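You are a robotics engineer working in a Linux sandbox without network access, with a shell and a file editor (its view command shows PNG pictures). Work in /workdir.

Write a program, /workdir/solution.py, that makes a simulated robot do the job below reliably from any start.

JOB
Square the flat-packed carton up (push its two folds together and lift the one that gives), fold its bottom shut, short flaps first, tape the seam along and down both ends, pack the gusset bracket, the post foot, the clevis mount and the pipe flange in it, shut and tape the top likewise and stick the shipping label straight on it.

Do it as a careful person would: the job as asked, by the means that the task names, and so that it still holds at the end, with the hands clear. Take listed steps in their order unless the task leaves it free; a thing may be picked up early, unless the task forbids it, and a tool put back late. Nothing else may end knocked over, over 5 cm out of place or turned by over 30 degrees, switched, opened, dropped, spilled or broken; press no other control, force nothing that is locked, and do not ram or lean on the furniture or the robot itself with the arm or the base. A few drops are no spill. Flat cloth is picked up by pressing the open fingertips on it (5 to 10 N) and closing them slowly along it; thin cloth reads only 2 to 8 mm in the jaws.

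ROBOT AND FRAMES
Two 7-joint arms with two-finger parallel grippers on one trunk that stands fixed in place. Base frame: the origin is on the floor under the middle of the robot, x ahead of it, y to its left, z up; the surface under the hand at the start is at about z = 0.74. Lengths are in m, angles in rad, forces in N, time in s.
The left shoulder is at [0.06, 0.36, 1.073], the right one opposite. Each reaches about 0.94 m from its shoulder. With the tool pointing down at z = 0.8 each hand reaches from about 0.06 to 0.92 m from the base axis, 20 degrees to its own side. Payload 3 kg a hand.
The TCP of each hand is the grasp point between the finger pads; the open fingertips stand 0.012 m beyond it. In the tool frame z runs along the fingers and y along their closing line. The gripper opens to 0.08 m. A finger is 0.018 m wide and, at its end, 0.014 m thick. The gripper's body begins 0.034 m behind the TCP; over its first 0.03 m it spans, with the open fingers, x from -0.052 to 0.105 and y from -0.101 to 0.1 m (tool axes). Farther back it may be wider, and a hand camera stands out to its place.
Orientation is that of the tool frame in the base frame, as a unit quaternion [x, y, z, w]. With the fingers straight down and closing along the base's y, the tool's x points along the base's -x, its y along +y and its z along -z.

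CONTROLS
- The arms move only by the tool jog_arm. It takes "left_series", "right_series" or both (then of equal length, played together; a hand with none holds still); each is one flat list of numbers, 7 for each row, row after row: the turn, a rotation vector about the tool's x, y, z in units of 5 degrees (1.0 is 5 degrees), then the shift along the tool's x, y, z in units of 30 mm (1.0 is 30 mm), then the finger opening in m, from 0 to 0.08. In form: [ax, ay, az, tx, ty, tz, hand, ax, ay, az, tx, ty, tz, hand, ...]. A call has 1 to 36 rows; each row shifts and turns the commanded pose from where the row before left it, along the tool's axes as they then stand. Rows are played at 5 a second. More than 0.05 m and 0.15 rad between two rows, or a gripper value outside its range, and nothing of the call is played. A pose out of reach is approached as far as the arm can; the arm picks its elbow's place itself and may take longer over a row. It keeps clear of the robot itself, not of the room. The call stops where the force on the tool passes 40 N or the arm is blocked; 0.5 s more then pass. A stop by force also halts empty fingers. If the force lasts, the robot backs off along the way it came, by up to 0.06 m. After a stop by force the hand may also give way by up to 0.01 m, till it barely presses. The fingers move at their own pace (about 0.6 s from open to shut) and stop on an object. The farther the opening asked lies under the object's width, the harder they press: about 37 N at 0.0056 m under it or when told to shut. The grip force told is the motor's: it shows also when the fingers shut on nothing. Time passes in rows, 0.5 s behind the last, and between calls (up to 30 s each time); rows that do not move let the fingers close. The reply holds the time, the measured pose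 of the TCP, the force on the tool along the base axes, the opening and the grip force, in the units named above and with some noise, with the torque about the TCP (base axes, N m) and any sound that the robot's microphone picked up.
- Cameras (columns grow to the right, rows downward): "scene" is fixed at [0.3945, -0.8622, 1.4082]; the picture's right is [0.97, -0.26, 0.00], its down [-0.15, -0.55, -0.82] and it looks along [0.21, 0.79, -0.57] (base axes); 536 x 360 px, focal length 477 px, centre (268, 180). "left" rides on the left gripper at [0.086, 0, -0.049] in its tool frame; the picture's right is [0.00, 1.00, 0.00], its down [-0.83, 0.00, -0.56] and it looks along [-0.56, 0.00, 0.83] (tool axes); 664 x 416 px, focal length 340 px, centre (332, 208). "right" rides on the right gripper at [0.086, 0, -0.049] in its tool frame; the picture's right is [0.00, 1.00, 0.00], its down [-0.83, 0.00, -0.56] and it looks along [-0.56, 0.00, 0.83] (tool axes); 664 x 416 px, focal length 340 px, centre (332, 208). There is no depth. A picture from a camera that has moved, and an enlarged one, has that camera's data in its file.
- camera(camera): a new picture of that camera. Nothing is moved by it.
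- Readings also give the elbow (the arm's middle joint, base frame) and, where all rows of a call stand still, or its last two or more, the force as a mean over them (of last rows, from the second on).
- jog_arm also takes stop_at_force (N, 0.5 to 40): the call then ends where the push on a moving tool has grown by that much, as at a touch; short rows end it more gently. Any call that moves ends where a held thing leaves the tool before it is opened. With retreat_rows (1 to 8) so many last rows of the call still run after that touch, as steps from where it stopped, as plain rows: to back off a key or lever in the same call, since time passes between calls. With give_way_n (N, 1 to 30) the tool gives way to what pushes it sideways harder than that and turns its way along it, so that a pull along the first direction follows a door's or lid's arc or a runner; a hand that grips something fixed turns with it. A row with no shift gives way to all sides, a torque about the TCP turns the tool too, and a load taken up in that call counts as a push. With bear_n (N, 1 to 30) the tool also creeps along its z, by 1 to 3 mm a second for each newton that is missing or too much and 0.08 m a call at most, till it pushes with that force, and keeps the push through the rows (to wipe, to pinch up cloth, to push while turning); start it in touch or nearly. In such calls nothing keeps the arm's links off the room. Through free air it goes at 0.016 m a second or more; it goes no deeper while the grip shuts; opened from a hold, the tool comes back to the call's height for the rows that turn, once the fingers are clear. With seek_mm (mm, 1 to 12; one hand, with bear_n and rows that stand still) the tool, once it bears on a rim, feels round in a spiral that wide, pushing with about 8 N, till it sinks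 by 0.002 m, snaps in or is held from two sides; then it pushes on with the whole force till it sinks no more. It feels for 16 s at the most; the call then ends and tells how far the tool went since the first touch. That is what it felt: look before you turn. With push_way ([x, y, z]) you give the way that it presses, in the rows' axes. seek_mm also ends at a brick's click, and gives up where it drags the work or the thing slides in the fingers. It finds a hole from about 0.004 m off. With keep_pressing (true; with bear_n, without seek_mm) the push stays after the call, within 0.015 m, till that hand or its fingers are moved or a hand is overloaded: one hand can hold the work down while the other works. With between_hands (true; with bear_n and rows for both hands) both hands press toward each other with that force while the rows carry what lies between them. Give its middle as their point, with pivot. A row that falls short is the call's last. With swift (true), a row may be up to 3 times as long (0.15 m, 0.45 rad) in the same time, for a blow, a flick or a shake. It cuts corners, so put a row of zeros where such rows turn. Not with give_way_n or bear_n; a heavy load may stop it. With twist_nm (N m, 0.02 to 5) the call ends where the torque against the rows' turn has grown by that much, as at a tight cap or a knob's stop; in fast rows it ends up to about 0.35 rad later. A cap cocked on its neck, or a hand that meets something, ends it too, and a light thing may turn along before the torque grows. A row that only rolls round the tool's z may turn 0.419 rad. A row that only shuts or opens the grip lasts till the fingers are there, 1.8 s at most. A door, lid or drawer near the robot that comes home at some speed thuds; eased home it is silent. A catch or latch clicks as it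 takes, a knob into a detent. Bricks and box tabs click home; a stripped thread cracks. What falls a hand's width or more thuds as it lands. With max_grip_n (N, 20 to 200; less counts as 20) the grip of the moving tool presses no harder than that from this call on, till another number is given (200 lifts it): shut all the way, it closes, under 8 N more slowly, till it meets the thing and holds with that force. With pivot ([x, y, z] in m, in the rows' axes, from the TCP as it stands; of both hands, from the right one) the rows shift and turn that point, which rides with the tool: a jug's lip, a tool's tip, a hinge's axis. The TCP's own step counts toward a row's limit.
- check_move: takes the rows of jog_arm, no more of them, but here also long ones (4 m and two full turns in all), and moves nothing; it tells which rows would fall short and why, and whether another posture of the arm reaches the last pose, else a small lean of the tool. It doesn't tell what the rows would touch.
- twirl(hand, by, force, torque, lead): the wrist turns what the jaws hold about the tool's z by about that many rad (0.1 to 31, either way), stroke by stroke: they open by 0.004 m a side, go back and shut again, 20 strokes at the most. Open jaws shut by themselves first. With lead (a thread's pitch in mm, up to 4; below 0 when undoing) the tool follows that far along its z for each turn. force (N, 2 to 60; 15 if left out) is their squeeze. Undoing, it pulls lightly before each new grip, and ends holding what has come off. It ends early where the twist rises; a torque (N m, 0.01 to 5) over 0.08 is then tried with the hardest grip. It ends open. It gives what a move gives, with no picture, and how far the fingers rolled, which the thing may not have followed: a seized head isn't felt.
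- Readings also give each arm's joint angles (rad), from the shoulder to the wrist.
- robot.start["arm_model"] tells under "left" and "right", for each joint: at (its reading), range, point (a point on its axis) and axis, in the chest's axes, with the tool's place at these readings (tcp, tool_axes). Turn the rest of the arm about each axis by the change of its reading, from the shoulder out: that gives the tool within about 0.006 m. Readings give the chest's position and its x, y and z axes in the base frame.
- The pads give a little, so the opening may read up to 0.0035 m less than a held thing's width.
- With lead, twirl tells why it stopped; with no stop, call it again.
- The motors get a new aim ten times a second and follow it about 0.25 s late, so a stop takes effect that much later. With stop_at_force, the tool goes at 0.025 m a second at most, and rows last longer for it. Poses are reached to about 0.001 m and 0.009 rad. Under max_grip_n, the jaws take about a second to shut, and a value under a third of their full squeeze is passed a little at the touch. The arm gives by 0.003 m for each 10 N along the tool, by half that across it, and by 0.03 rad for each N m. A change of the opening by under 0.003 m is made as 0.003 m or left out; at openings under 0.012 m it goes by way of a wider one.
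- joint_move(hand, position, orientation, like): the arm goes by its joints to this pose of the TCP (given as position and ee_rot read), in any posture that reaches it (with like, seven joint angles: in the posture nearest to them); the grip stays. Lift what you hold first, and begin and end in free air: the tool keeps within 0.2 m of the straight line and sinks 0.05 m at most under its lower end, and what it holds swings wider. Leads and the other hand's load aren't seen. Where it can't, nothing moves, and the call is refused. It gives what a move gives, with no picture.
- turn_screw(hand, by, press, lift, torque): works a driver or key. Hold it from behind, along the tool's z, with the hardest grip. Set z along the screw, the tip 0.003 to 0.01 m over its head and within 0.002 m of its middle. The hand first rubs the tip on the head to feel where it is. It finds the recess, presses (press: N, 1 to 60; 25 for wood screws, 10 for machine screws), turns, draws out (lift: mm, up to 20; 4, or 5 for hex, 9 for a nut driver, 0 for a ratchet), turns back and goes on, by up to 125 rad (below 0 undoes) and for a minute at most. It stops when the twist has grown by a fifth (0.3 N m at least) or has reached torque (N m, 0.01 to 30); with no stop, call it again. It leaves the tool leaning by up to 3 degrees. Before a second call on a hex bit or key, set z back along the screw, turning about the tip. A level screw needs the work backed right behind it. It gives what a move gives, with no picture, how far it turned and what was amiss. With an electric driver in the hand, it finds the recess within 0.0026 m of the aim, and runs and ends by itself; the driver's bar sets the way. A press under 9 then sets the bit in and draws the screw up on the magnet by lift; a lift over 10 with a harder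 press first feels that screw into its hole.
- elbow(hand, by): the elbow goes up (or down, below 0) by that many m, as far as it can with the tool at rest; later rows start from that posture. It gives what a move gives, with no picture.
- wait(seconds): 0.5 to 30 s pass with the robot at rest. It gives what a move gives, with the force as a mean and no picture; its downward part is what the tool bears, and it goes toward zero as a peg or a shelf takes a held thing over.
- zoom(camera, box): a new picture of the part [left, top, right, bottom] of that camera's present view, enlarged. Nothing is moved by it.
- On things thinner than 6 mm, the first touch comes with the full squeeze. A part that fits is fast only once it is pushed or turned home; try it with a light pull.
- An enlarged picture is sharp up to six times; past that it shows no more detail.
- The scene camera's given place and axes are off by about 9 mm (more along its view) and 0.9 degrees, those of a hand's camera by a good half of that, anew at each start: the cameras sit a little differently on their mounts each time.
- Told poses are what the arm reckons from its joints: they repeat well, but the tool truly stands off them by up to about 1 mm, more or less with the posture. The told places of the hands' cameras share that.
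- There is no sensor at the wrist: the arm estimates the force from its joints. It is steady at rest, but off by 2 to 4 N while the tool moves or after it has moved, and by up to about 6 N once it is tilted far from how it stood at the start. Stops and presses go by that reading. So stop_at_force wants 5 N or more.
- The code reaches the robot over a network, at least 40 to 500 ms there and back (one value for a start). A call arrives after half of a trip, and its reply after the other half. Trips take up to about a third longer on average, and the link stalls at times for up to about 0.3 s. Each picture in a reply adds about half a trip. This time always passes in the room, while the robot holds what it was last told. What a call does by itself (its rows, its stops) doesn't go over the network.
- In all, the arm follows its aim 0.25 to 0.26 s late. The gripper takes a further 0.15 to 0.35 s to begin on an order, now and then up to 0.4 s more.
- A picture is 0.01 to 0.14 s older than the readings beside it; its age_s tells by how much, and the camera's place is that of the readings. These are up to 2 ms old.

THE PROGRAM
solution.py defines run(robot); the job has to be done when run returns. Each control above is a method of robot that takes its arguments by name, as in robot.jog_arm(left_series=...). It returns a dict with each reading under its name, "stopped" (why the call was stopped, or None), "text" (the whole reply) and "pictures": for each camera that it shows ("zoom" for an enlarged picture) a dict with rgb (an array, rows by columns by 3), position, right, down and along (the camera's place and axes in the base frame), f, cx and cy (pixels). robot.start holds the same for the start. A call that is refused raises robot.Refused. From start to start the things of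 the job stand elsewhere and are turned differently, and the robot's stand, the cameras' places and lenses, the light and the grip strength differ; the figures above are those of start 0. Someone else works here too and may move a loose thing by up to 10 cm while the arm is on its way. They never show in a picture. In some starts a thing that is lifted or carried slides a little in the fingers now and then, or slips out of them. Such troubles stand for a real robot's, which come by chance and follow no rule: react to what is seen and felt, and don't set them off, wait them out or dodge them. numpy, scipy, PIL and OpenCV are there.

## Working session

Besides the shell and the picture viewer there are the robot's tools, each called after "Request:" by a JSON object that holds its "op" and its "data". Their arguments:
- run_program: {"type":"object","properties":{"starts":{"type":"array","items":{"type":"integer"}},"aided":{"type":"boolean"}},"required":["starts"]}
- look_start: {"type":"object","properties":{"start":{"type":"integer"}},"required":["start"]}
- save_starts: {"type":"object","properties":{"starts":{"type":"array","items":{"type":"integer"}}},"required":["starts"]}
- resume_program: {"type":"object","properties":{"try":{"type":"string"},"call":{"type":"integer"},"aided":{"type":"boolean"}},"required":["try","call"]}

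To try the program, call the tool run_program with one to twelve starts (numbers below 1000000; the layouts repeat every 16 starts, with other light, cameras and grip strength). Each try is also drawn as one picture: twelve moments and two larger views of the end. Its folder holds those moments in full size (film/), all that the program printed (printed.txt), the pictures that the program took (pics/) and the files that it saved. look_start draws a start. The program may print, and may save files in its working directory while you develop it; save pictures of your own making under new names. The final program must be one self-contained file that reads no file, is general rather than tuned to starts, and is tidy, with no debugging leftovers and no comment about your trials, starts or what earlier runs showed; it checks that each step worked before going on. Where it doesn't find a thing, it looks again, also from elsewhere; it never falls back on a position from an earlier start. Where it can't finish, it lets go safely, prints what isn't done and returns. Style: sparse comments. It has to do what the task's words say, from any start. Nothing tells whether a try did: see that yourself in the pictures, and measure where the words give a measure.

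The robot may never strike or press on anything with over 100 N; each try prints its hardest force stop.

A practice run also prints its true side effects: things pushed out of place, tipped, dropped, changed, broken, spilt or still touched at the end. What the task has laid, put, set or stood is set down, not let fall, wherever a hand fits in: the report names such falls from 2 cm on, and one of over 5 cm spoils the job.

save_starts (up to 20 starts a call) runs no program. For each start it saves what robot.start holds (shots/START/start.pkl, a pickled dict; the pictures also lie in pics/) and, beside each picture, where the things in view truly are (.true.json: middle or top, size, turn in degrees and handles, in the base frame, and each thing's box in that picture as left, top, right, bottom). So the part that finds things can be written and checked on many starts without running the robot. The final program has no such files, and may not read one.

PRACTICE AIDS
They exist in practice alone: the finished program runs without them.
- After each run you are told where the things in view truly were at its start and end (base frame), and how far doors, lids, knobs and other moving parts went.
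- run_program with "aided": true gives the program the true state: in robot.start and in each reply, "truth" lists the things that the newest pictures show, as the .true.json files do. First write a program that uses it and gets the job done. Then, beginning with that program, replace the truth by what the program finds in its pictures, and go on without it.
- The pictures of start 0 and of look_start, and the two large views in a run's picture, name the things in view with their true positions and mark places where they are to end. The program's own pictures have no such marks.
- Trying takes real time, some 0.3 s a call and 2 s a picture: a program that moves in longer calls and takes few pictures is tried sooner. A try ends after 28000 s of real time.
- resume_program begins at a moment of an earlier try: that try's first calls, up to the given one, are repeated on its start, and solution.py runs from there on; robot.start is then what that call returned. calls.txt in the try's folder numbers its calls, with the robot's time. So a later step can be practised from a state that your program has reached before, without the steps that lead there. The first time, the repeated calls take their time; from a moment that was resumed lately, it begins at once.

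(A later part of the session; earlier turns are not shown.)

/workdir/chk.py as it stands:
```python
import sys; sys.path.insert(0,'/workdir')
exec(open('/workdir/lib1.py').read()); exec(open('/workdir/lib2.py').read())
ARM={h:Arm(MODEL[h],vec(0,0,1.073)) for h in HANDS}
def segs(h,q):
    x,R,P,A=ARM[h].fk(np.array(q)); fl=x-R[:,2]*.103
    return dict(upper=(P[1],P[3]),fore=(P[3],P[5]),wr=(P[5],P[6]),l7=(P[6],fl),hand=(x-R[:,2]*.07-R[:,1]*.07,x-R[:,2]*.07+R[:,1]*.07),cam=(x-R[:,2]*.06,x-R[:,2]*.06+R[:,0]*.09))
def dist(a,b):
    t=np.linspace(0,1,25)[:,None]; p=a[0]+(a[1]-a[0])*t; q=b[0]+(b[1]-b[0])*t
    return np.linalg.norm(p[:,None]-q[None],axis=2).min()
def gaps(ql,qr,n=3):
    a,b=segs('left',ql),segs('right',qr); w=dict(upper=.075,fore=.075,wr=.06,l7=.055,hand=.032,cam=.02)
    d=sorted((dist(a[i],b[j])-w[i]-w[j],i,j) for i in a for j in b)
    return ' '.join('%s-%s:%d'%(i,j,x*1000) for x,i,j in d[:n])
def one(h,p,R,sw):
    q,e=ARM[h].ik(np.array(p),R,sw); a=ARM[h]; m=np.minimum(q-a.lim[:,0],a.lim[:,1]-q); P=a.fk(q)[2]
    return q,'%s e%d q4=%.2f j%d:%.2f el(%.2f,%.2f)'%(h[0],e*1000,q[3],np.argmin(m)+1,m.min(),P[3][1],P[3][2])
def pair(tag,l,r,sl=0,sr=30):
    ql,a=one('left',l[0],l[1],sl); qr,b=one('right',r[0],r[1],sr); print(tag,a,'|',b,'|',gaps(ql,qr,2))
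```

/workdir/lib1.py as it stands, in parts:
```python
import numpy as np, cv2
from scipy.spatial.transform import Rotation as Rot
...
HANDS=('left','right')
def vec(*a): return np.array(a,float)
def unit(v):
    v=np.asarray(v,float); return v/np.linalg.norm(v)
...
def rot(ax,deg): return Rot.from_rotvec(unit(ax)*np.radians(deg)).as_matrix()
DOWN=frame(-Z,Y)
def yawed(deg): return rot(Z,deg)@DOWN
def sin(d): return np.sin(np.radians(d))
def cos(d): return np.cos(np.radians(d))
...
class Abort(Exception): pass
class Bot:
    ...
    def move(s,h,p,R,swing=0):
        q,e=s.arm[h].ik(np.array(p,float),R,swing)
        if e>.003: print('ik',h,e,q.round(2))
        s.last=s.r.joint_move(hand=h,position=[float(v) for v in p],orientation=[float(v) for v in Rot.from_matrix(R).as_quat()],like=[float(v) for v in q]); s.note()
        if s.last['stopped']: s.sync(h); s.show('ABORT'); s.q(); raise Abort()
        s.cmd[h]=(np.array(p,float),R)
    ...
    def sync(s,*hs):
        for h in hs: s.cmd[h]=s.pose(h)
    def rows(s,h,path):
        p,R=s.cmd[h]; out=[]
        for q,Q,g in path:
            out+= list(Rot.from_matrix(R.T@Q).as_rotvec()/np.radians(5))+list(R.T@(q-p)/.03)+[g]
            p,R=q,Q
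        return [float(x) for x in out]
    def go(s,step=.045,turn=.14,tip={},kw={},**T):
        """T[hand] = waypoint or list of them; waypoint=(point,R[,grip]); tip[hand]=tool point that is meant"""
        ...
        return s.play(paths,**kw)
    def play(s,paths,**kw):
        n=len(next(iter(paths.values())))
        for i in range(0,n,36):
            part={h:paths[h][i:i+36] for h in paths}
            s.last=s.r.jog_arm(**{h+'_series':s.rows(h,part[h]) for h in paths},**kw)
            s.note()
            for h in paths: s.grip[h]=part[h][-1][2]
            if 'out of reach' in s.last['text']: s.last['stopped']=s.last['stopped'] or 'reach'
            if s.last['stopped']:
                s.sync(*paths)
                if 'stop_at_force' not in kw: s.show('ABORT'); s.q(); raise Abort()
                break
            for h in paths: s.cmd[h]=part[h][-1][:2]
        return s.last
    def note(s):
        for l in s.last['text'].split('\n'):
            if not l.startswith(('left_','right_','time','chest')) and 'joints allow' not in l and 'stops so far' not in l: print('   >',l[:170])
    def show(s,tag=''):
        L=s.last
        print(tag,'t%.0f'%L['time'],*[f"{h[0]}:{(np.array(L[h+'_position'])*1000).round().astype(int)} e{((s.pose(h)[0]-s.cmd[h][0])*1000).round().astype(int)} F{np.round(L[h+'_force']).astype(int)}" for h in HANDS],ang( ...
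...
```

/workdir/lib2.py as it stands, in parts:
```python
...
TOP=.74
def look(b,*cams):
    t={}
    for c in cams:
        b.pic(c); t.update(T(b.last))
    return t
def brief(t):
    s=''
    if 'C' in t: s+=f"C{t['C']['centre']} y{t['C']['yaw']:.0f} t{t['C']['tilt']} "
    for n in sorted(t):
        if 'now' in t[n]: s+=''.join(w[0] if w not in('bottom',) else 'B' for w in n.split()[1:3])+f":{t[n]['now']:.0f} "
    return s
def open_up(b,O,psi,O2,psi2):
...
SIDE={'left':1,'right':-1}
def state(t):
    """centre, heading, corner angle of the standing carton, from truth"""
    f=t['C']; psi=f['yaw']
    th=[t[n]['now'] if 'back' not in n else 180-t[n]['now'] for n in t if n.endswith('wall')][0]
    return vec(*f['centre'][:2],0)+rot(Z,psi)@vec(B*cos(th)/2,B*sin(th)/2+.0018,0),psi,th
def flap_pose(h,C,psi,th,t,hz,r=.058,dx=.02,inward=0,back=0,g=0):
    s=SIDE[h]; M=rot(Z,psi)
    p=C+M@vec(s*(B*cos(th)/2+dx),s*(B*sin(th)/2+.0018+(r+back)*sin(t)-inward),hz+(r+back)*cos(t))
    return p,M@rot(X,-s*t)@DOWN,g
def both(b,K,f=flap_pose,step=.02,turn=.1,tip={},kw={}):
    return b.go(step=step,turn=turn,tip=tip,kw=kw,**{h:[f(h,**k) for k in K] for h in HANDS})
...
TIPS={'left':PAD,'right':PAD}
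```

View /workdir/tmp/a.png

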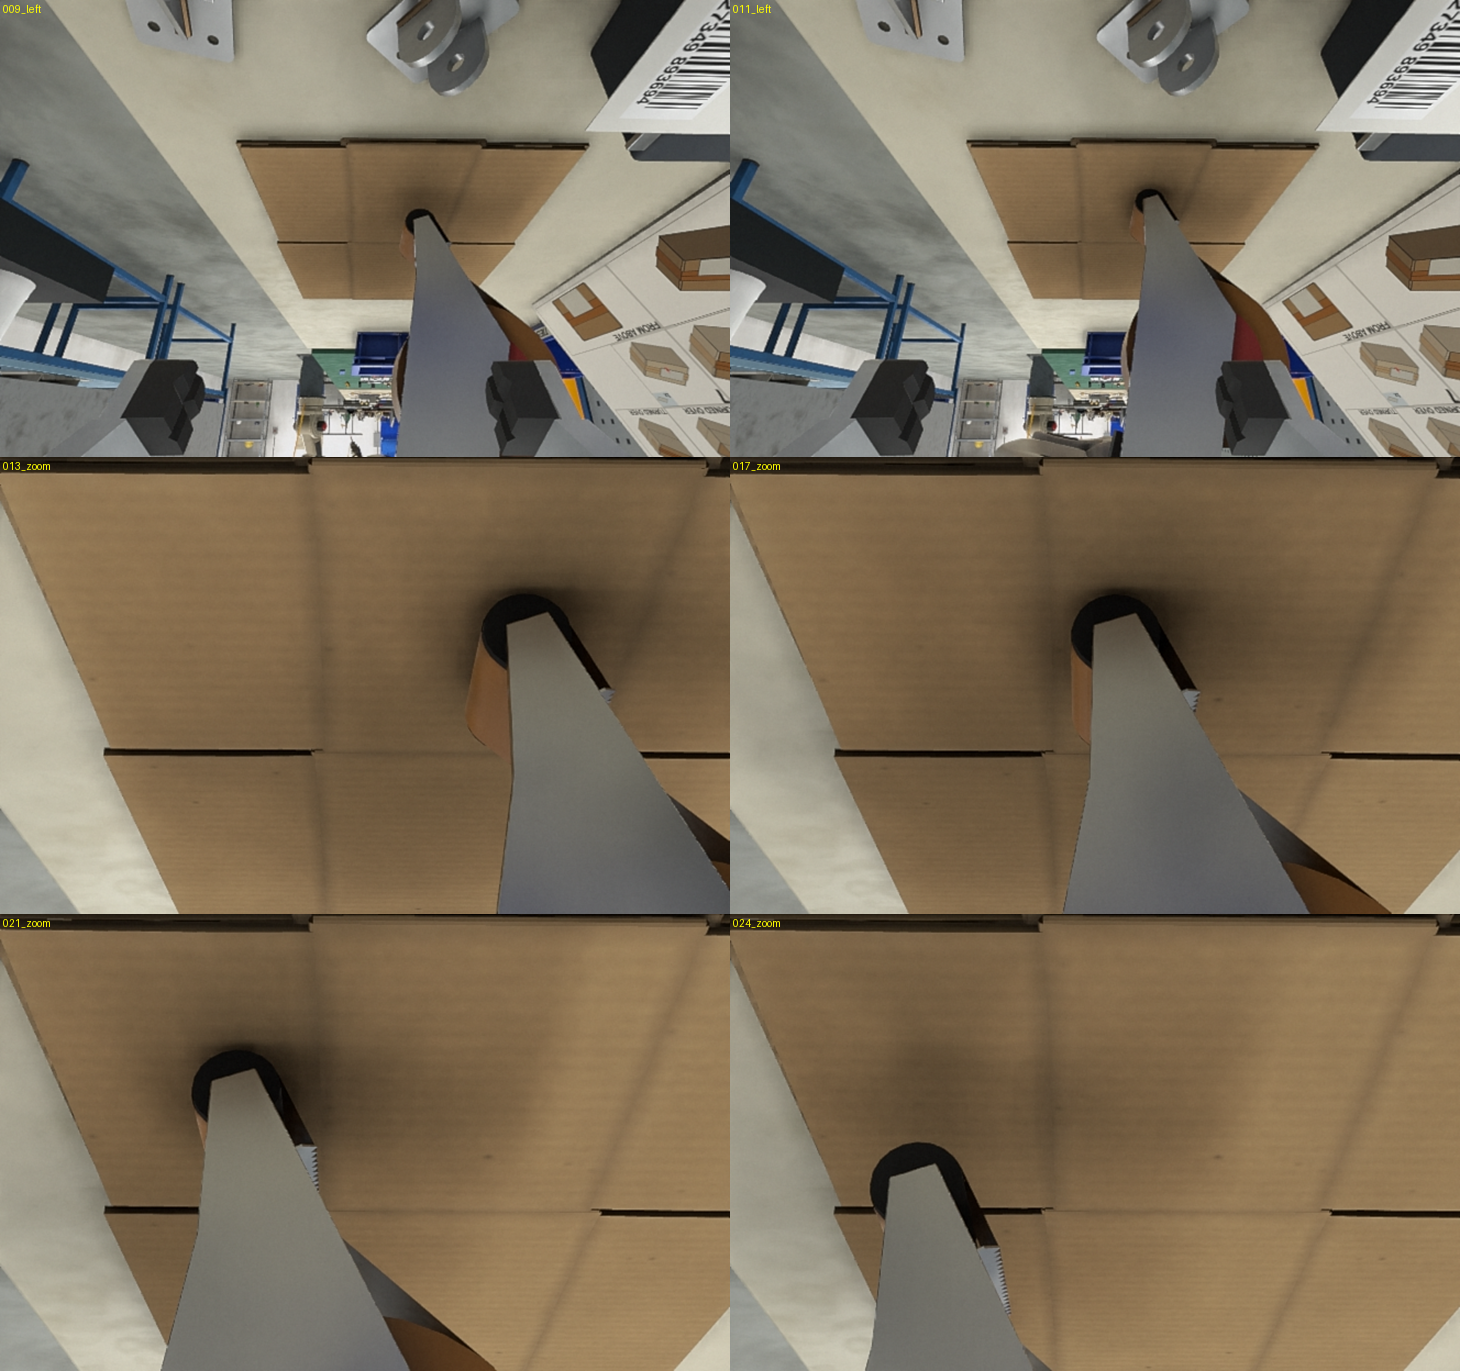

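```bash
cd /workdir; cat > lib3.py <<'E'
HALF={0:A/2+.0018,180:A/2+.0018,90:B/2+.0018,-90:B/2+.0018}
class Box:
    def __init__(s,C,psi,hz): s.C=np.array(C,float); s.psi=psi; s.hz=hz
    def at(s,a,b,z=0): return s.C+rot(Z,s.psi)@vec(a,b,s.hz+z)
    def tips(s,side,a,r,gap=0,t=20,g=.06,along=0,face=1):
        M=rot(Z,s.psi+side+180); u=vec(sin(a),0,cos(a)); n=vec(-cos(a),0,sin(a))
        return s.C+M@(vec(-HALF[side],along,s.hz-(.0035 if side%180==0 else 0))+u*r+face*n*(.012+gap)),M@rot(Y,-t)@DOWN,g
def pads(b,step=.012,**k): return b.go(step=step,tip=TIPS,**k)
def place(b,**P):
    b.go(**{h:(vec(*b.cmd[h][0][:2],max(b.cmd[h][0][2],1.07)),None) for h in P})
    for h in P:
        p,R,g=P[h]; b.move(h,vec(p[0],p[1],max(p[2],1.07)),R,30 if h=='right' else 0)
def stand(b,centre,e2,C,psi,th):
    az=np.degrees(np.arctan2(e2[1],e2[0])); e1=np.cross(e2,Z)
    R=rot(Z,az-90)@rot(X,62)@DOWN; off=-.04
    p=centre-e2*.0175+e1*off+Z*.012
    b.go(right=[(p-e2*.08+Z*.12,R,.07),(p-e2*.06+Z*.005,R)])
    b.go(right=(p-Z*.005,R),step=.02); b.go(right=[(p,R,.035),(p,R,0),(p,R,0)]); b.show('pinch'); print(b.last['right_opening'])
    q=C+rot(Z,psi)@vec(B*cos(th)/2+off,B*sin(th)/2,TOP+.25-.018); D=yawed(psi)
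    b.go(right=[(p+Z*.08,R),(p+Z*.17,rot(Z,az-90)@rot(X,35)@DOWN),(q+Z*.04,D)],step=.025,turn=.1)
    b.go(right=(q-Z*.015,D),step=.006,kw=dict(stop_at_force=6)); b.show('down')
    b.go(right=[(None,None,.05)]*3); b.go(right=[(b.cmd['right'][0]+Z*.08,None,.08)])
def shear(b,C,psi,th,C0,psi0):
    k=dict(C=C,psi=psi,th=th,t=35,hz=.917,dx=0)
    p,R,g=flap_pose('left',**dict(k,inward=.015,back=.12,g=.08)); b.move('left',p,R,0)
    both(b,[dict(k,inward=.015,back=.07,g=.08),dict(k,inward=.015,g=.08)],step=.03); b.show('at')
    both(b,[dict(k,inward=.008,g=.05),dict(k,inward=.003,g=.02),dict(k),dict(k),dict(k)]); b.show('pinch'); print(b.last['left_opening'],b.last['right_opening'])
    k.update(t=38)
    both(b,[dict(k,C=C+(C0-C)*f,psi=psi+(psi0-psi)*f,th=th+(133-th)*f) for f in np.linspace(0,1,13)]); b.show(133)
    k.update(C=C0,psi=psi0)
    both(b,[dict(k,th=a) for a in np.linspace(133,90,7)]); b.show(90); k.update(th=90)
    both(b,[dict(k,t=a) for a in (45,55,65,75,65,55,45,38)]); b.show('spread')
    both(b,[dict(k,g=.03),dict(k,g=.06,inward=.012),dict(k,g=.08,inward=.02),dict(k,g=.08,inward=.02,back=.09)]); b.show('free')
def spread(b,x):
    def P(*K): return {h:[x.tips(s,face=-1,**k) for k in K] for h,s in (('left',90),('right',-90))}
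    place(b,**{h:v[0] for h,v in P(dict(a=0,r=.15,gap=.01,t=18)).items()})
    pads(b,.03,**P(dict(a=0,r=.11,gap=.006,t=18),dict(a=0,r=.058,gap=.006,t=18)))
    pads(b,**P(*[dict(a=-a,r=.055,t=15) for a in range(0,111,10)])); b.show('spread')
    pads(b,.02,**P(*[dict(a=-a,r=.055,t=15) for a in (80,50,30)],dict(a=-10,r=.15))); b.show('off')
def short_flaps(b,x):
    def P(*K): return {h:[x.tips(s,t=t,**k) for k in K] for h,s,t in (('left',180,24),('right',0,14))}
    place(b,**{h:v[0] for h,v in P(dict(a=0,r=.15,gap=.01)).items()})
    pads(b,.03,**P(dict(a=0,r=.11,gap=.015),dict(a=0,r=.06,gap=.015)))
    pads(b,**P(*[dict(a=a,r=.06-a/90*.011) for a in range(0,121,10)])); b.show('short')
    pads(b,.02,**P(*[dict(a=a,r=.047) for a in (90,65,40)],dict(a=10,r=.15))); b.show('off')
def long_flaps(b,x):
    R=yawed(x.psi-90)
    F=lambda a,r=.06,**k:x.tips(-90,a,r,**dict(dict(t=30,along=.045,g=.04),**k))
    K=lambda a,r=.06,**k:x.tips(90,a,r,**dict(dict(t=25,along=.0,g=.04),**k))
    place(b,right=F(-25,.2),left=(x.at(0,.045,.15),R,.08))
    pads(b,.03,left=(x.at(0,.045,.065),R,.08),right=[F(-45,.13,gap=.01),F(-50,.068,gap=.012)]); b.show('ready')
    pads(b,.008,left=(x.at(0,.045,.0055),R,.08)); b.show('held')
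    pads(b,right=[F(a,.064-max(0,a)/90*.022) for a in range(-50,91,10)]); b.show('front')
    pads(b,.03,left=[(x.at(0,.05,.09),R),K(-25,.15),K(-45,.12,gap=.01),K(-50,.068,gap=.012)]); b.show('ready')
    pads(b,left=[K(a,.064-max(0,a)/90*.02) for a in range(-50,91,10)]); b.show('back')
    pads(b,.02,left=[K(a,.045) for a in (70,50,25)]+[K(0,.15)],right=[F(a,.045) for a in (70,50,25)]+[F(0,.15)]); b.show('off')
def hold(b,x,e=-.07):
    R=rot(Z,x.psi)@rot(Y,-20)@DOWN
    place(b,left=(x.at(e-.03,0,.15),R,.08))
    pads(b,.03,left=(x.at(e,0,.075),R,.08)); pads(b,.008,left=(x.at(e,0,.008),R,.08)); b.show('hold')
E
python3 - <<'E'
s=open('/workdir/lib1.py').read()
a=s.index("    def play(s"); z=s.index("    def note(s)")
s=s[:a]+'''    def play(s,paths,**kw):
        n=len(next(iter(paths.values()))); i=0; tries=0
        while i<n:
            part={h:paths[h][i:i+36] for h in paths}
            s.last=s.r.jog_arm(**{h+'_series':s.rows(h,part[h]) for h in paths},**kw)
            s.note()
            for h in paths: s.grip[h]=part[h][-1][2]
            if 'out of reach' in s.last['text']: s.last['stopped']=s.last['stopped'] or 'reach'
            if s.last['stopped']:
                s.sync(*paths)
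                if 'was blocked' in s.last['text'] and tries<3:
                    tries+=1; s.show('blocked'); s.q(); row=int(re.search(r'in row (\\d+)',s.last['text'])[1])
                    i+=min(range(row),key=lambda j:sum(np.linalg.norm(part[h][j][0]-s.cmd[h][0]) for h in paths)); continue
                if 'stop_at_force' not in kw: s.show('ABORT'); s.q(); raise Abort()
                break
            for h in paths: s.cmd[h]=part[h][-1][:2]
            i+=36
        return s.last
'''+s[z:]
s=s.replace("import numpy as np, cv2","import re, numpy as np, cv2")
open('/workdir/lib1.py','w').write(s)
E
cat > tmp/e9.py <<'E'
def main(robot):
    b=Bot(robot); look(b,'scene')
    open_up(b,(.64,-.07),0,(.425,-.165),50)
    t=look(b,'scene','right'); print(brief(t))
    f=t['C back bottom flap']; e2=vec(*f['pivot'])-f['centre']; e2[2]=0
    C0=vec(.6,-.18,0)
    stand(b,vec(*f['centre']),unit(e2),C0,-30,38)
    b.move('right',(.55,-.38,1.1),yawed(-30),20)
    t=look(b,'scene','right'); print(brief(t))
    shear(b,*state(t),C0,-30)
    t=look(b,'scene','right'); C,psi,th=state(t); print(C,psi,th)
    x=Box(C,psi,.917)
    short_flaps(b,x)
    t=look(b,'scene','right'); C,psi,th=state(t); print(C,psi,th)
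    x=Box(C,psi,.917)
    long_flaps(b,x)
    t=look(b,'scene','right'); C,psi,th=state(t); print(C,psi,th)
    x=Box(C,psi,.917)
    b.go(right=((.55,-.45,1.1),None))
    hold(b,x)
    look(b,'scene','left')
E
cat lib1.py lib2.py lib3.py tmp/e9.py > solution.py; python3 -c "import solution"
```

```text
(no output)
```

Request:
{"op": "run_program", "data": {"starts": [10], "aided": true}}

```text
start 10: the program crashed; ended at 44 s after 21 calls; force stops 0; side effects: none; picture: runs/027_start10/film.png
truly, at the start (base frame, m): flat-packed carton middle [0.64, -0.175, 0.742], turned -90.0 degrees; gusset bracket middle [0.517, 0.029, 0.759], turned -105.0 degrees; flat-packed carton inside top [0.595, -0.175, 0.818], turned -90.0 degrees; post foot middle [0.511, 0.21, 0.759], turned -106.0 degrees; clevis mount middle [0.642, 0.018, 0.759], turned -134.0 degrees; pipe flange middle [0.655, 0.166, 0.758], turned 30.0 degrees; shipping label middle [0.75, 0.06, 0.815], turned -90.0 degrees; flat-packed carton back wall middle [0.64, -0.325, 0.751], turned to 178.0 degrees (shut 90.0, open 0.0); flat-packed carton back bottom flap middle [0.551, -0.325, 0.751], turned to 0.0 degrees (shut 90.0, open 0.0); flat-packed carton back top flap middle [0.729, -0.325, 0.751], turned to 0.0 degrees (shut 90.0, open 0.0); flat-packed carton front bottom flap middle [0.551, -0.175, 0.742], turned to 0.0 degrees (shut 90.0, open 0.0); flat-packed carton left wall middle [0.64, -0.145, 0.748], turned to 2.0 degrees (shut 90.0, open 0.0); flat-packed carton left bottom flap middle [0.555, -0.145, 0.748], turned to 0.0 degrees (shut 90.0, open 0.0); small crate middle [0.71, 0.33, 0.777], turned 1.0 degrees; flat-packed carton front top flap middle [0.729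, -0.175, 0.742], turned to 0.0 degrees (shut 90.0, open 0.0); red tape gun middle [0.664, -0.573, 0.769], turned 5.0 degrees
truly, at the end (base frame, m): flat-packed carton middle [0.524, -0.191, 0.866], turned -30.0 degrees; gusset bracket middle [0.517, 0.029, 0.759], turned -105.0 degrees; post foot middle [0.511, 0.21, 0.759], turned -106.0 degrees; clevis mount middle [0.642, 0.018, 0.759], turned -134.0 degrees; pipe flange middle [0.655, 0.166, 0.758], turned 30.0 degrees; shipping label middle [0.75, 0.06, 0.815], turned -90.0 degrees; flat-packed carton front bottom flap middle [0.524, -0.191, 0.955], turned to 0.0 degrees (shut 90.0, open 0.0); flat-packed carton right bottom flap middle [0.69, -0.234, 0.951], turned to -0.0 degrees (shut 90.0, open 0.0); flat-packed carton back bottom flap middle [0.675, -0.166, 0.955], turned to -2.8 degrees (shut 90.0, open 0.0); flat-packed carton left bottom flap middle [0.508, -0.125, 0.951], turned to 0.0 degrees (shut 90.0, open 0.0); flat-packed carton right wall middle [0.69, -0.234, 0.866], turned to 37.6 degrees (shut 90.0, open 0.0); flat-packed carton back wall middle [0.674, -0.168, 0.866], turned to 142.4 degrees (shut 90.0, open 0.0); flat-packed carton left wall middle [0.508, -0.125, 0.866], turned to 37.6 degrees (shut 90.0, open 0.0); flat-packed carton front top flap middle [0.524, -0.19, 0.778], turned to 1.1 degrees (shut 90.0, open 0.0); flat-packed carton right top flap middle [0.69, -0.233, 0.782], turned to 1.1 degrees (shut 90.0, open 0.0); small crate middle [0.71, 0.33, 0.777], turned 1.0 degrees
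truly, parts that move: flat-packed carton back wall turns from 90 (shut) to 0 (open) degrees: 178 at the start, 124.3 to 178 on the way, 142.4 at the end; flat-packed carton back bottom flap turns from 90 (shut) to 0 (open) degrees: 0 at the start, -13.5 to 0 on the way, -2.8 at the end; flat-packed carton back top flap turns from 90 (shut) to 0 (open) degrees: 0 at the start, -0.4 to 0 on the way, -0.1 at the end; flat-packed carton front bottom flap turns from 90 (shut) to 0 (open) degrees: 0 at the start, 0 to 0 on the way, 0 at the end; flat-packed carton left wall turns from 90 (shut) to 0 (open) degrees: 2 at the start, 2 to 55.7 on the way, 37.6 at the end; flat-packed carton left bottom flap turns from 90 (shut) to 0 (open) degrees: 0 at the start, 0 to 0 on the way, 0 at the end; flat-packed carton front top flap turns from 90 (shut) to 0 (open) degrees: 0 at the start, 0 to 2.3 on the way, 1.1 at the end; flat-packed carton left top flap turns from 90 (shut) to 0 (open) degrees: 0 at the start, -1.4 to 0 on the way, -1.3 at the end
open t10 l:[640 -63 761] e[ 0  2 -1] F[ 1  2 -1] r:[ 640 -387  876] e[ 0 -2  0] F[-2 -5  2] C[0.64, -0.181, 0.747] y-90 t1 bw:126 lw:54 
turned t13 l:[ 420 -162  762] e[-1  0  0] F[-2  1 -1] r:[ 667 -368  877] e[0 0 1] F[ 0 -3  1] C[0.511, -0.236, 0.746] y-40 t1 bw:124 lw:56 
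back t19 l:[ 421 -161  759] e[0 1 1] F[-3  2  4] r:[ 689 -387  843] e[ 2 -2  3] F[ 2 -4  4] C[0.508, -0.236, 0.742] y-40 t0 bw:143 lw:37 
C[0.508, -0.236, 0.742] y-40 t0 bB:0 bt:0 bw:148 fB:0 lB:0 lt:0 lw:32 rB:-0 
pinch t30 l:[ 450  200 1051] e[0 0 1] F[ 0 -2  1] r:[ 505 -371  838] e[0 1 0] F[-1 -5  0] C[0.487, -0.229, 0.768] y-41 t13 bB:-14 bw:169 ft:2 lt:-1 lw:11 
0.0031
   > stopped in row 8 (right hand): the force on the tool changed by as much as was asked; the commanded pose now lies on the row's line, as far along as the tool got
down t37 l:[ 450  200 1051] e[0 0 1] F[ 0 -2  1] r:[ 640 -149  978] e[0 0 0] F[-3 -2  2] C[0.524, -0.191, 0.866] y-30 t90 bw:143 ft:1 lt:-1 lw:37 
C[0.524, -0.191, 0.866] y-30 t90 bB:-3 bw:142 fB:0 ft:1 lB:0 lw:38 rB:-0 rt:1 rw:38 
ik left 0.006870172369943203 [0.3  1.14 0.59 0.47 0.08 1.57 0.04]
Traceback (most recent call last):
  File "solution.py", line 136, in run
    try: main(robot)
         ~~~~^^^^^^^
  File "solution.py", line 283, in main
    shear(b,*state(t),C0,-30)
    ~~~~~^^^^^^^^^^^^^^^^^^^^
  File "solution.py", line 238, in shear
    p,R,g=flap_pose('left',**dict(k,inward=.015,back=.12,g=.08)); b.move('left',p,R,0)
                                                                  ~~~~~~^^^^^^^^^^^^^^
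  File "solution.py", line 50, in move
    s.last=s.r.joint_move(hand=h,position=[float(v) for v in p],orientation=[float(v) for v in Rot.from_matrix(R).as_quat()],like=[float(v) for v in q]); s.note()
           ~~~~~~~~~~~~~~^^^^^^^^^^^^^^^^^^^^^^^^^^^^^^^^^^^^^^^^^^^^^^^^^^^^^^^^^^^^^^^^^^^^^^^^^^^^^^^^^^^^^^^^^^^^^^^^^^^^^^^^^^^^^^^^^^^^^^^^^^^^^^^
Refused: it found no way there; nothing moved
```

```bash
cd /workdir; cat $(ls -d runs/* | tail -1)/printed.txt | head -14
```

```text
open t10 l:[640 -63 761] e[ 0  2 -1] F[ 1  2 -1] r:[ 640 -387  876] e[ 0 -2  0] F[-2 -5  2] C[0.64, -0.181, 0.747] y-90 t1 bw:126 lw:54 
turned t13 l:[ 420 -162  762] e[-1  0  0] F[-2  1 -1] r:[ 667 -368  877] e[0 0 1] F[ 0 -3  1] C[0.511, -0.236, 0.746] y-40 t1 bw:124 lw:56 
back t19 l:[ 421 -161  759] e[0 1 1] F[-3  2  4] r:[ 689 -387  843] e[ 2 -2  3] F[ 2 -4  4] C[0.508, -0.236, 0.742] y-40 t0 bw:143 lw:37 
C[0.508, -0.236, 0.742] y-40 t0 bB:0 bt:0 bw:148 fB:0 lB:0 lt:0 lw:32 rB:-0 
pinch t30 l:[ 450  200 1051] e[0 0 1] F[ 0 -2  1] r:[ 505 -371  838] e[0 1 0] F[-1 -5  0] C[0.487, -0.229, 0.768] y-41 t13 bB:-14 bw:169 ft:2 lt:-1 lw:11 
0.0031
   > stopped in row 8 (right hand): the force on the tool changed by as much as was asked; the commanded pose now lies on the row's line, as far along as the tool got
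down t37 l:[ 450  200 1051] e[0 0 1] F[ 0 -2  1] r:[ 640 -149  978] e[0 0 0] F[-3 -2  2] C[0.524, -0.191, 0.866] y-30 t90 bw:143 ft:1 lt:-1 lw:37 
C[0.524, -0.191, 0.866] y-30 t90 bB:-3 bw:142 fB:0 ft:1 lB:0 lw:38 rB:-0 rt:1 rw:38 
ik left 0.006870172369943203 [0.3  1.14 0.59 0.47 0.08 1.57 0.04]
Traceback (most recent call last):
```

```bash
cd /workdir; python3 - <<'E'
s=open('/workdir/lib3.py').read()
a=s.index("def shear("); z=s.index("def spread(")
s=s[:a]+'''def nip(h,C,psi,th,t=10,r=.056,g=0,hz=.917):
    k=-SIDE[h]; M=rot(Z,psi+th-90); R=M@rot(Y,k*t)@yawed(90*k)
    return C+rot(Z,psi)@vec(k*A/2,0,hz-.0035)+M@vec(k*(.0018+r*sin(t)),0,r*cos(t)),R,g
def shear(b,C,psi,th,C0,psi0):
    k=dict(C=C,psi=psi,th=th)
    place(b,**{h:nip(h,r=.15,t=0,**k) for h in ('right','left')})
    both(b,[dict(k,t=0,r=.11,g=.05),dict(k,t=0,g=.05)],nip,step=.025); b.show('at')
    both(b,[dict(k,t=0,g=.02),dict(k,t=0),dict(k,t=0),dict(k)],nip); b.show('pinch'); print(b.last['left_opening'],b.last['right_opening'])
    both(b,[dict(k,C=C+(C0-C)*f,psi=psi+(psi0-psi)*f,th=th+(133-th)*f) for f in np.linspace(0,1,13)],nip); b.show(133); print(b.last['left_moment'],b.last['right_moment'],b.last['left_opening'],b.last['right_opening'])
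    k.update(C=C0,psi=psi0)
    both(b,[dict(k,th=a) for a in np.linspace(133,90,7)],nip); b.show(90); k.update(th=90)
    both(b,[dict(k,g=.02),dict(k,g=.04),dict(k,g=.04,r=.13)],nip); b.show('free')
'''+s[z:]
open('/workdir/lib3.py','w').write(s)
s=open('/workdir/tmp/e9.py').read()
a=s.index("    open_up"); z=s.index("    t=look(b,'scene','right'); print(brief(t))\n    shear")
s=s[:a]+"    C0=vec(.6,-.18,0)\n"+s[z:]
s=s.replace("    short_flaps(b,x)","    spread(b,x)\n    short_flaps(b,x)")
open('/workdir/tmp/e10.py','w').write(s)
E
cat lib1.py lib2.py lib3.py tmp/e10.py > solution.py; tail -5 runs/027_start10/calls.txt; cat > tmp/c1.py <<'E'
exec(open('/workdir/chk.py').read()); exec(open('/workdir/lib3.py').read())
for C in (vec(.655,-.16,0),vec(.5,-.16,0)):
    x=Box(C,-30,.917)
    for th in (38,90,133): pair(f'nip {th}',*[nip(h,C,-30,th) for h in HANDS])
    for a,r,t in ((0,.15,18),(0,.058,18),(-110,.055,15)): pair(f'spread {a}',*[x.tips(s,a,r,t=t,face=-1) for s in (90,-90)])
    R=yawed(x.psi-90)
    for a in (-50,90): pair(f'front {a}',(x.at(0,.045,0),R),x.tips(-90,a,.042,t=30,along=.045))
    for a,r in ((-25,.15),(-45,.12),(-50,.068),(90,.044)): pair(f'back {a}',x.tips(90,a,r,t=25),x.tips(-90,90,.042,t=30,along=.045))
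E
python3 tmp/c1.py
```

```text
16 38.9 s jog_arm
17 40.0 s jog_arm
18 42.7 s joint_move
19 42.9 s camera
20 43.2 s camera
nip 38 l e0 q4=1.78 j4:1.26 el(0.22,1.33) | r e0 q4=1.52 j2:0.99 el(-0.42,1.27) | cam-hand:79 hand-cam:79
nip 90 l e0 q4=1.83 j4:1.21 el(0.22,1.33) | r e0 q4=1.28 j2:0.90 el(-0.39,1.24) | hand-hand:55 hand-wr:99
nip 133 l e0 q4=1.73 j2:1.27 el(0.21,1.32) | r e0 q4=1.18 j2:0.86 el(-0.37,1.23) | wr-fore:87 l7-fore:90
spread 0 l e0 q4=0.72 j4:0.62 el(0.20,1.20) | r e0 q4=2.13 j4:0.91 el(-0.48,1.35) | wr-wr:71 l7-wr:76
spread 0 l e0 q4=0.99 j2:0.84 el(0.20,1.21) | r e0 q4=2.21 j4:0.82 el(-0.48,1.33) | wr-wr:71 l7-wr:76
spread -110 l e0 q4=1.05 j2:0.79 el(0.22,1.19) | r e0 q4=2.35 j4:0.69 el(-0.50,1.33) | wr-wr:196 l7-wr:201
front -50 l e0 q4=0.97 j2:0.76 el(0.17,1.19) | r e0 q4=2.56 j4:0.48 el(-0.51,1.34) | wr-wr:95 wr-l7:100
front 90 l e0 q4=0.97 j2:0.76 el(0.17,1.19) | r e0 q4=2.37 j4:0.66 el(-0.48,1.32) | wr-wr:16 wr-l7:21
back -25 l e0 q4=0.75 j4:0.65 el(0.24,1.20) | r e0 q4=2.37 j4:0.66 el(-0.48,1.32) | wr-wr:187 hand-wr:190
back -45 l e0 q4=0.88 j4:0.77 el(0.24,1.20) | r e0 q4=2.37 j4:0.66 el(-0.48,1.32) | wr-wr:188 l7-wr:193
back -50 l e0 q4=0.99 j2:0.80 el(0.23,1.20) | r e0 q4=2.37 j4:0.66 el(-0.48,1.32) | wr-wr:148 l7-wr:153
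back 90 l e0 q4=1.04 j2:0.79 el(0.19,1.19) | r e0 q4=2.37 j4:0.66 el(-0.48,1.32) | wr-wr:46 wr-l7:51
nip 38 l e0 q4=2.22 j4:0.82 el(0.26,1.37) | r e0 q4=2.18 j4:0.86 el(-0.48,1.34) | cam-hand:79 hand-cam:79
nip 90 l e0 q4=2.23 j4:0.81 el(0.26,1.37) | r e0 q4=2.02 j4:1.01 el(-0.46,1.33) | hand-hand:55 hand-wr:101
nip 133 l e0 q4=2.12 j4:0.91 el(0.24,1.37) | r e0 q4=1.96 j4:1.08 el(-0.44,1.32) | hand-hand:92 hand-wr:106
spread 0 l e0 q4=1.68 j4:1.36 el(0.25,1.35) | r e0 q4=2.61 j4:0.43 el(-0.52,1.36) | wr-wr:71 l7-wr:76
spread 0 l e0 q4=1.78 j4:1.26 el(0.23,1.33) | r e0 q4=2.71 j4:0.33 el(-0.51,1.36) | wr-wr:71 l7-wr:76
spread -110 l e0 q4=1.84 j4:1.20 el(0.23,1.31) | r e0 q4=2.83 j4:0.20 el(-0.52,1.35) | wr-wr:196 l7-wr:201
front -50 l e0 q4=1.73 j2:1.20 el(0.19,1.30) | r e0 q4=3.03 j4:0.01 el(-0.52,1.36) | wr-wr:96 l7-wr:101
front 90 l e0 q4=1.73 j2:1.20 el(0.19,1.30) | r e0 q4=2.80 j4:0.24 el(-0.51,1.35) | wr-wr:17 wr-l7:22
back -25 l e0 q4=1.74 j4:1.30 el(0.27,1.35) | r e0 q4=2.80 j4:0.24 el(-0.51,1.35) | wr-wr:187 hand-wr:190
back -45 l e0 q4=1.79 j4:1.25 el(0.27,1.34) | r e0 q4=2.80 j4:0.24 el(-0.51,1.35) | wr-wr:188 l7-wr:193
back -50 l e0 q4=1.82 j4:1.22 el(0.25,1.33) | r e0 q4=2.80 j4:0.24 el(-0.51,1.35) | wr-wr:148 l7-wr:153
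back 90 l e0 q4=1.79 j2:1.23 el(0.21,1.31) | r e0 q4=2.80 j4:0.24 el(-0.51,1.35) | wr-wr:46 wr-l7:51
```

```bash
cd /workdir; python3 - <<'E'
s=open('/workdir/lib3.py').read()
a=s.index("def long_flaps("); z=s.index("def hold(")
s=s[:a]+'''def long_flaps(b,x):
    R=yawed(x.psi-90)
    F=lambda a,r=.06,**k:x.tips(-90,a,r,**dict(dict(t=32,along=-.03,g=.05),**k))
    K=lambda a,r=.06,**k:x.tips(90,a,r,**dict(dict(t=28,along=-.0,g=.05),**k))
    place(b,right=F(-25,.2),left=(x.at(0,.048,.15),R,.08))
    pads(b,.03,left=(x.at(0,.048,.065),R,.08),right=[F(-45,.14,gap=.01),F(-60,.11,gap=.015),F(-60,.072,gap=.008)]); b.show('ready')
    pads(b,.008,left=(x.at(0,.048,.0055),R,.08)); b.show('held')
    pads(b,right=[F(a,.068-max(0,a+20)/110*.026) for a in range(-60,61,10)]); b.show('front')
    pads(b,.02,left=[(x.at(0,.055,.09),R),K(-25,.15)],right=[F(60,.049),F(75,.045),F(92,.042)]); b.show('front')
    pads(b,.03,left=[K(-45,.14,gap=.01),K(-60,.11,gap=.015),K(-60,.072,gap=.008)]); b.show('ready')
    pads(b,left=[K(a,.068-max(0,a+20)/110*.026) for a in range(-60,91,10)]); b.show('back')
    pads(b,.02,left=[K(a,.045) for a in (70,50,25)]+[K(0,.15)],right=[F(a,.045) for a in (70,50,25)]+[F(0,.15)]); b.show('off')
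'''+s[z:]
open('/workdir/lib3.py','w').write(s)
E
cat lib1.py lib2.py lib3.py tmp/e10.py > solution.py
```

```text
(no output)
```

Request:
{"op": "resume_program", "data": {"try": "027_start10", "call": 20, "aided": true}}

```text
start 10: the program ran to its end; ended at 142 s after 46 calls; force stops 0; side effects: ship carton back bottom is still touched; ship carton front bottom is still touched; picture: runs/028_start10/film.png
truly, at the start (base frame, m): flat-packed carton middle [0.64, -0.175, 0.742], turned -90.0 degrees; gusset bracket middle [0.517, 0.029, 0.759], turned -105.0 degrees; flat-packed carton inside top [0.595, -0.175, 0.818], turned -90.0 degrees; post foot middle [0.511, 0.21, 0.759], turned -106.0 degrees; clevis mount middle [0.642, 0.018, 0.759], turned -134.0 degrees; pipe flange middle [0.655, 0.166, 0.758], turned 30.0 degrees; shipping label middle [0.75, 0.06, 0.815], turned -90.0 degrees; flat-packed carton back wall middle [0.64, -0.325, 0.751], turned to 178.0 degrees (shut 90.0, open 0.0); flat-packed carton back bottom flap middle [0.551, -0.325, 0.751], turned to 0.0 degrees (shut 90.0, open 0.0); flat-packed carton back top flap middle [0.729, -0.325, 0.751], turned to 0.0 degrees (shut 90.0, open 0.0); flat-packed carton front bottom flap middle [0.551, -0.175, 0.742], turned to 0.0 degrees (shut 90.0, open 0.0); flat-packed carton left wall middle [0.64, -0.145, 0.748], turned to 2.0 degrees (shut 90.0, open 0.0); flat-packed carton left bottom flap middle [0.555, -0.145, 0.748], turned to 0.0 degrees (shut 90.0, open 0.0); small crate middle [0.71, 0.33, 0.777], turned 1.0 degrees; flat-packed carton front top flap middle [0.729, -0.175, 0.742], turned to 0.0 degrees (shut 90.0, open 0.0); red tape gun middle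 [0.664, -0.573, 0.769], turned 5.0 degrees
truly, at the end (base frame, m): flat-packed carton middle [0.56, -0.247, 0.866], turned -29.0 degrees; flat-packed carton inside top [0.597, -0.18, 0.911], turned -29.0 degrees; post foot middle [0.511, 0.21, 0.759], turned -106.0 degrees; clevis mount middle [0.642, 0.018, 0.759], turned -134.0 degrees; shipping label middle [0.75, 0.06, 0.815], turned -90.0 degrees; flat-packed carton left bottom flap middle [0.539, -0.149, 0.913], turned to 89.6 degrees (shut 90.0, open 0.0); flat-packed carton left wall middle [0.507, -0.129, 0.866], turned to 87.6 degrees (shut 90.0, open 0.0); flat-packed carton front bottom flap middle [0.579, -0.214, 0.919], turned to 87.3 degrees (shut 90.0, open 0.0); flat-packed carton back bottom flap middle [0.621, -0.149, 0.919], turned to 87.4 degrees (shut 90.0, open 0.0); flat-packed carton back wall middle [0.64, -0.115, 0.866], turned to 92.4 degrees (shut 90.0, open 0.0); flat-packed carton right bottom flap middle [0.661, -0.213, 0.913], turned to 89.6 degrees (shut 90.0, open 0.0); flat-packed carton left top flap middle [0.506, -0.129, 0.781], turned to -1.3 degrees (shut 90.0, open 0.0); flat-packed carton front top flap middle [0.561, -0.246, 0.778], turned to 1.3 degrees (shut 90.0, open 0.0); flat-packed carton right wall middle [0.694, -0.233, 0.866], turned to 87.6 degrees (shut 90.0, open 0.0); flat-packed carton right top flap middle [0.693, -0.233, 0.782], turned to 1.1 degrees (shut 90.0, open 0.0); label feeder middle [0.776, 0.06, 0.777], turned -90.0 degrees
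truly, parts that move: flat-packed carton back wall turns from 90 (shut) to 0 (open) degrees: 178 at the start, 47.5 to 178 on the way, 92.4 at the end; flat-packed carton back bottom flap turns from 90 (shut) to 0 (open) degrees: 0 at the start, -106 to 88.4 on the way, 87.4 at the end; flat-packed carton back top flap turns from 90 (shut) to 0 (open) degrees: 0 at the start, -0.4 to 1.8 on the way, 1.8 at the end; flat-packed carton front bottom flap turns from 90 (shut) to 0 (open) degrees: 0 at the start, -107.2 to 90.3 on the way, 87.3 at the end; flat-packed carton left wall turns from 90 (shut) to 0 (open) degrees: 2 at the start, 2 to 132.5 on the way, 87.6 at the end; flat-packed carton left bottom flap turns from 90 (shut) to 0 (open) degrees: 0 at the start, -10.2 to 119.3 on the way, 89.6 at the end; flat-packed carton front top flap turns from 90 (shut) to 0 (open) degrees: 0 at the start, 0 to 2.3 on the way, 1.3 at the end; flat-packed carton left top flap turns from 90 (shut) to 0 (open) degrees: 0 at the start, -1.4 to 0 on the way, -1.3 at the end
0] F[-4  1  4] C[0.561, -0.246, 0.866] y-30 t90 bB:-3 bw:90 lB:-10 lt:-1 lw:90 rB:-10 rt:1 rw:90 
free t70 l:[ 487 -115 1042] e[-1  0  0] F[1 0 0] r:[ 712 -244 1042] e[0 1 1] F[-2  0  1] C[0.559, -0.245, 0.866] y-30 t90 bB:-3 bw:92 lB:-1 lt:-1 lw:88 rB:-1 rt:1 rw:88 
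[ 0.59942168 -0.1796992   0.        ] -30.0 88.2
spread t80 l:[666 -65 916] e[ 0 -1  4] F[-2 -2  5] r:[ 534 -294  915] e[1 1 3] F[-2  0  8] C[0.558, -0.246, 0.866] y-30 t90 bB:-106 bw:95 fB:-107 lB:-1 lw:85 rB:-1 rw:85 
off t83 l:[ 645 -100 1068] e[ 0  0 -1] F[ 1 -1 -1] r:[ 554 -260 1070] e[1 0 0] F[ 0 -3  2] C[0.557, -0.245, 0.866] y-30 t90 bB:-54 bw:96 fB:-54 lB:-1 lw:84 rB:-1 rw:84 
short t96 l:[ 546 -149  907] e[1 0 3] F[ 0 -1  6] r:[ 653 -211  906] e[0 0 2] F[-2 -1  5] C[0.559, -0.247, 0.866] y-29 t90 bB:-54 bw:91 fB:-54 lB:119 lt:-1 lw:89 rB:121 rt:1 rw:89 
off t99 l:[ 518 -133 1066] e[0 0 0] F[ 1 -1 -1] r:[ 680 -226 1066] e[-1  0  0] F[-2  0  0] C[0.559, -0.247, 0.866] y-29 t90 bB:-54 bw:92 fB:-54 lB:61 lt:-1 lw:88 rB:62 rt:1 rw:88 
[ 0.59906005 -0.18147767  0.        ] -29.0 87.5
ready t110 l:[ 623 -139  985] e[0 0 0] F[-1 -1 -1] r:[ 552 -328  938] e[0 0 0] F[-1 -4  2] C[0.559, -0.247, 0.866] y-29 t90 bB:-54 bw:92 fB:-54 lB:61 lw:88 rB:62 rw:88 
held t112 l:[ 622 -139  927] e[0 0 2] F[-2  0  3] r:[ 552 -328  938] e[0 0 0] F[-1 -4  0] C[0.56, -0.247, 0.866] y-29 t90 bB:-54 bt:1 bw:93 fB:-54 lB:90 lw:87 rB:90 rw:87 
front t117 l:[ 622 -140  927] e[0 0 1] F[0 0 1] r:[ 605 -233  955] e[0 0 1] F[-2 -4  6] C[0.56, -0.247, 0.866] y-29 t90 bB:-54 bt:1 bw:93 fB:57 lB:91 lw:87 rB:91 rw:87 
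front t120 l:[ 673  -48 1052] e[0 0 1] F[-1 -1  0] r:[ 608 -227  934] e[0 0 4] F[-4 -2 10] C[0.56, -0.248, 0.866] y-29 t90 bB:-54 bw:93 fB:90 ft:1 lB:90 lw:87 rB:90 rt:1 rw:87 
ready t122 l:[672 -50 939] e[0 0 1] F[ 2  0 -1] r:[ 608 -227  933] e[0 0 3] F[-5 -2 13] C[0.56, -0.248, 0.866] y-29 t90 bB:-54 bw:93 fB:90 ft:1 lB:90 lw:87 rB:90 rt:1 rw:87 
back t127 l:[ 615 -152  936] e[-1 -2  4] F[-1  0  6] r:[ 608 -227  933] e[0 0 3] F[-3 -2 10] C[0.56, -0.248, 0.866] y-29 t90 bB:88 bw:93 fB:90 ft:1 lB:90 lw:87 rB:90 rw:87 
off t129 l:[ 643 -103 1069] e[0 0 0] F[0 0 0] r:[ 582 -275 1069] e[0 0 0] F[-1 -2  1] C[0.56, -0.247, 0.866] y-29 t90 bB:35 bt:2 bw:92 fB:46 ft:1 lB:88 lw:88 rB:88 rw:88 
[ 0.59994838 -0.18140937  0.        ] -29.0 87.6
hold t141 l:[ 538 -148  935] e[ 0 -1  7] F[-1 -2 12] r:[ 551 -449 1101] e[1 1 1] F[-2 -4  0] C[0.56, -0.247, 0.866] y-29 t90 bB:87 bw:92 fB:87 ft:1 lB:90 lt:-1 lw:88 rB:90 rw:88
```

```bash
cd /workdir; cat $(ls -d runs/* | tail -1)/printed.txt | head -14
```

```text
C[0.524, -0.191, 0.866] y-30 t90 bB:-3 bw:142 fB:0 ft:1 lB:0 lw:38 rB:-0 rt:1 rw:38 
at t56 l:[ 508 -126  970] e[0 0 0] F[-1 -1  0] r:[ 690 -233  970] e[0 0 0] F[-1 -3 -2] C[0.524, -0.191, 0.866] y-30 t90 bB:-3 bw:142 ft:1 lt:-1 lw:38 rt:1 rw:38 
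pinch t58 l:[ 507 -115  969] e[1 1 0] F[ 2 -1 -1] r:[ 691 -243  969] e[0 1 0] F[-5 -1  1] C[0.524, -0.191, 0.867] y-30 t90 bB:-3 bw:142 lB:-9 lt:-1 lw:38 rB:-10 rt:1 rw:38 
0.0031 0.0032
133 t64 l:[ 498 -130  969] e[1 0 1] F[ 2 -4 -1] r:[ 702 -229  969] e[-1  1  0] F[-4  0  1] C[0.615, -0.254, 0.867] y-30 t90 bB:-3 bw:48 lB:-10 lt:-1 lw:132 rB:-10 rt:1 rw:132 
[-0.19, 0.16, -0.27] [0.21, -0.1, -0.42] 0.0031 0.0031
90 t67 l:[ 499 -122  969] e[0 0 0] F[ 1 -4 -1] r:[ 700 -238  969] e[0 0 0] F[-4  1  4] C[0.561, -0.246, 0.866] y-30 t90 bB:-3 bw:90 lB:-10 lt:-1 lw:90 rB:-10 rt:1 rw:90 
free t70 l:[ 487 -115 1042] e[-1  0  0] F[1 0 0] r:[ 712 -244 1042] e[0 1 1] F[-2  0  1] C[0.559, -0.245, 0.866] y-30 t90 bB:-3 bw:92 lB:-1 lt:-1 lw:88 rB:-1 rt:1 rw:88 
[ 0.59942168 -0.1796992   0.        ] -30.0 88.2
spread t80 l:[666 -65 916] e[ 0 -1  4] F[-2 -2  5] r:[ 534 -294  915] e[1 1 3] F[-2  0  8] C[0.558, -0.246, 0.866] y-30 t90 bB:-106 bw:95 fB:-107 lB:-1 lw:85 rB:-1 rw:85 
off t83 l:[ 645 -100 1068] e[ 0  0 -1] F[ 1 -1 -1] r:[ 554 -260 1070] e[1 0 0] F[ 0 -3  2] C[0.557, -0.245, 0.866] y-30 t90 bB:-54 bw:96 fB:-54 lB:-1 lw:84 rB:-1 rw:84 
short t96 l:[ 546 -149  907] e[1 0 3] F[ 0 -1  6] r:[ 653 -211  906] e[0 0 2] F[-2 -1  5] C[0.559, -0.247, 0.866] y-29 t90 bB:-54 bw:91 fB:-54 lB:119 lt:-1 lw:89 rB:121 rt:1 rw:89 
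off t99 l:[ 518 -133 1066] e[0 0 0] F[ 1 -1 -1] r:[ 680 -226 1066] e[-1  0  0] F[-2  0  0] C[0.559, -0.247, 0.866] y-29 t90 bB:-54 bw:92 fB:-54 lB:61 lt:-1 lw:88 rB:62 rt:1 rw:88 
[ 0.59906005 -0.18147767  0.        ] -29.0 87.5
```

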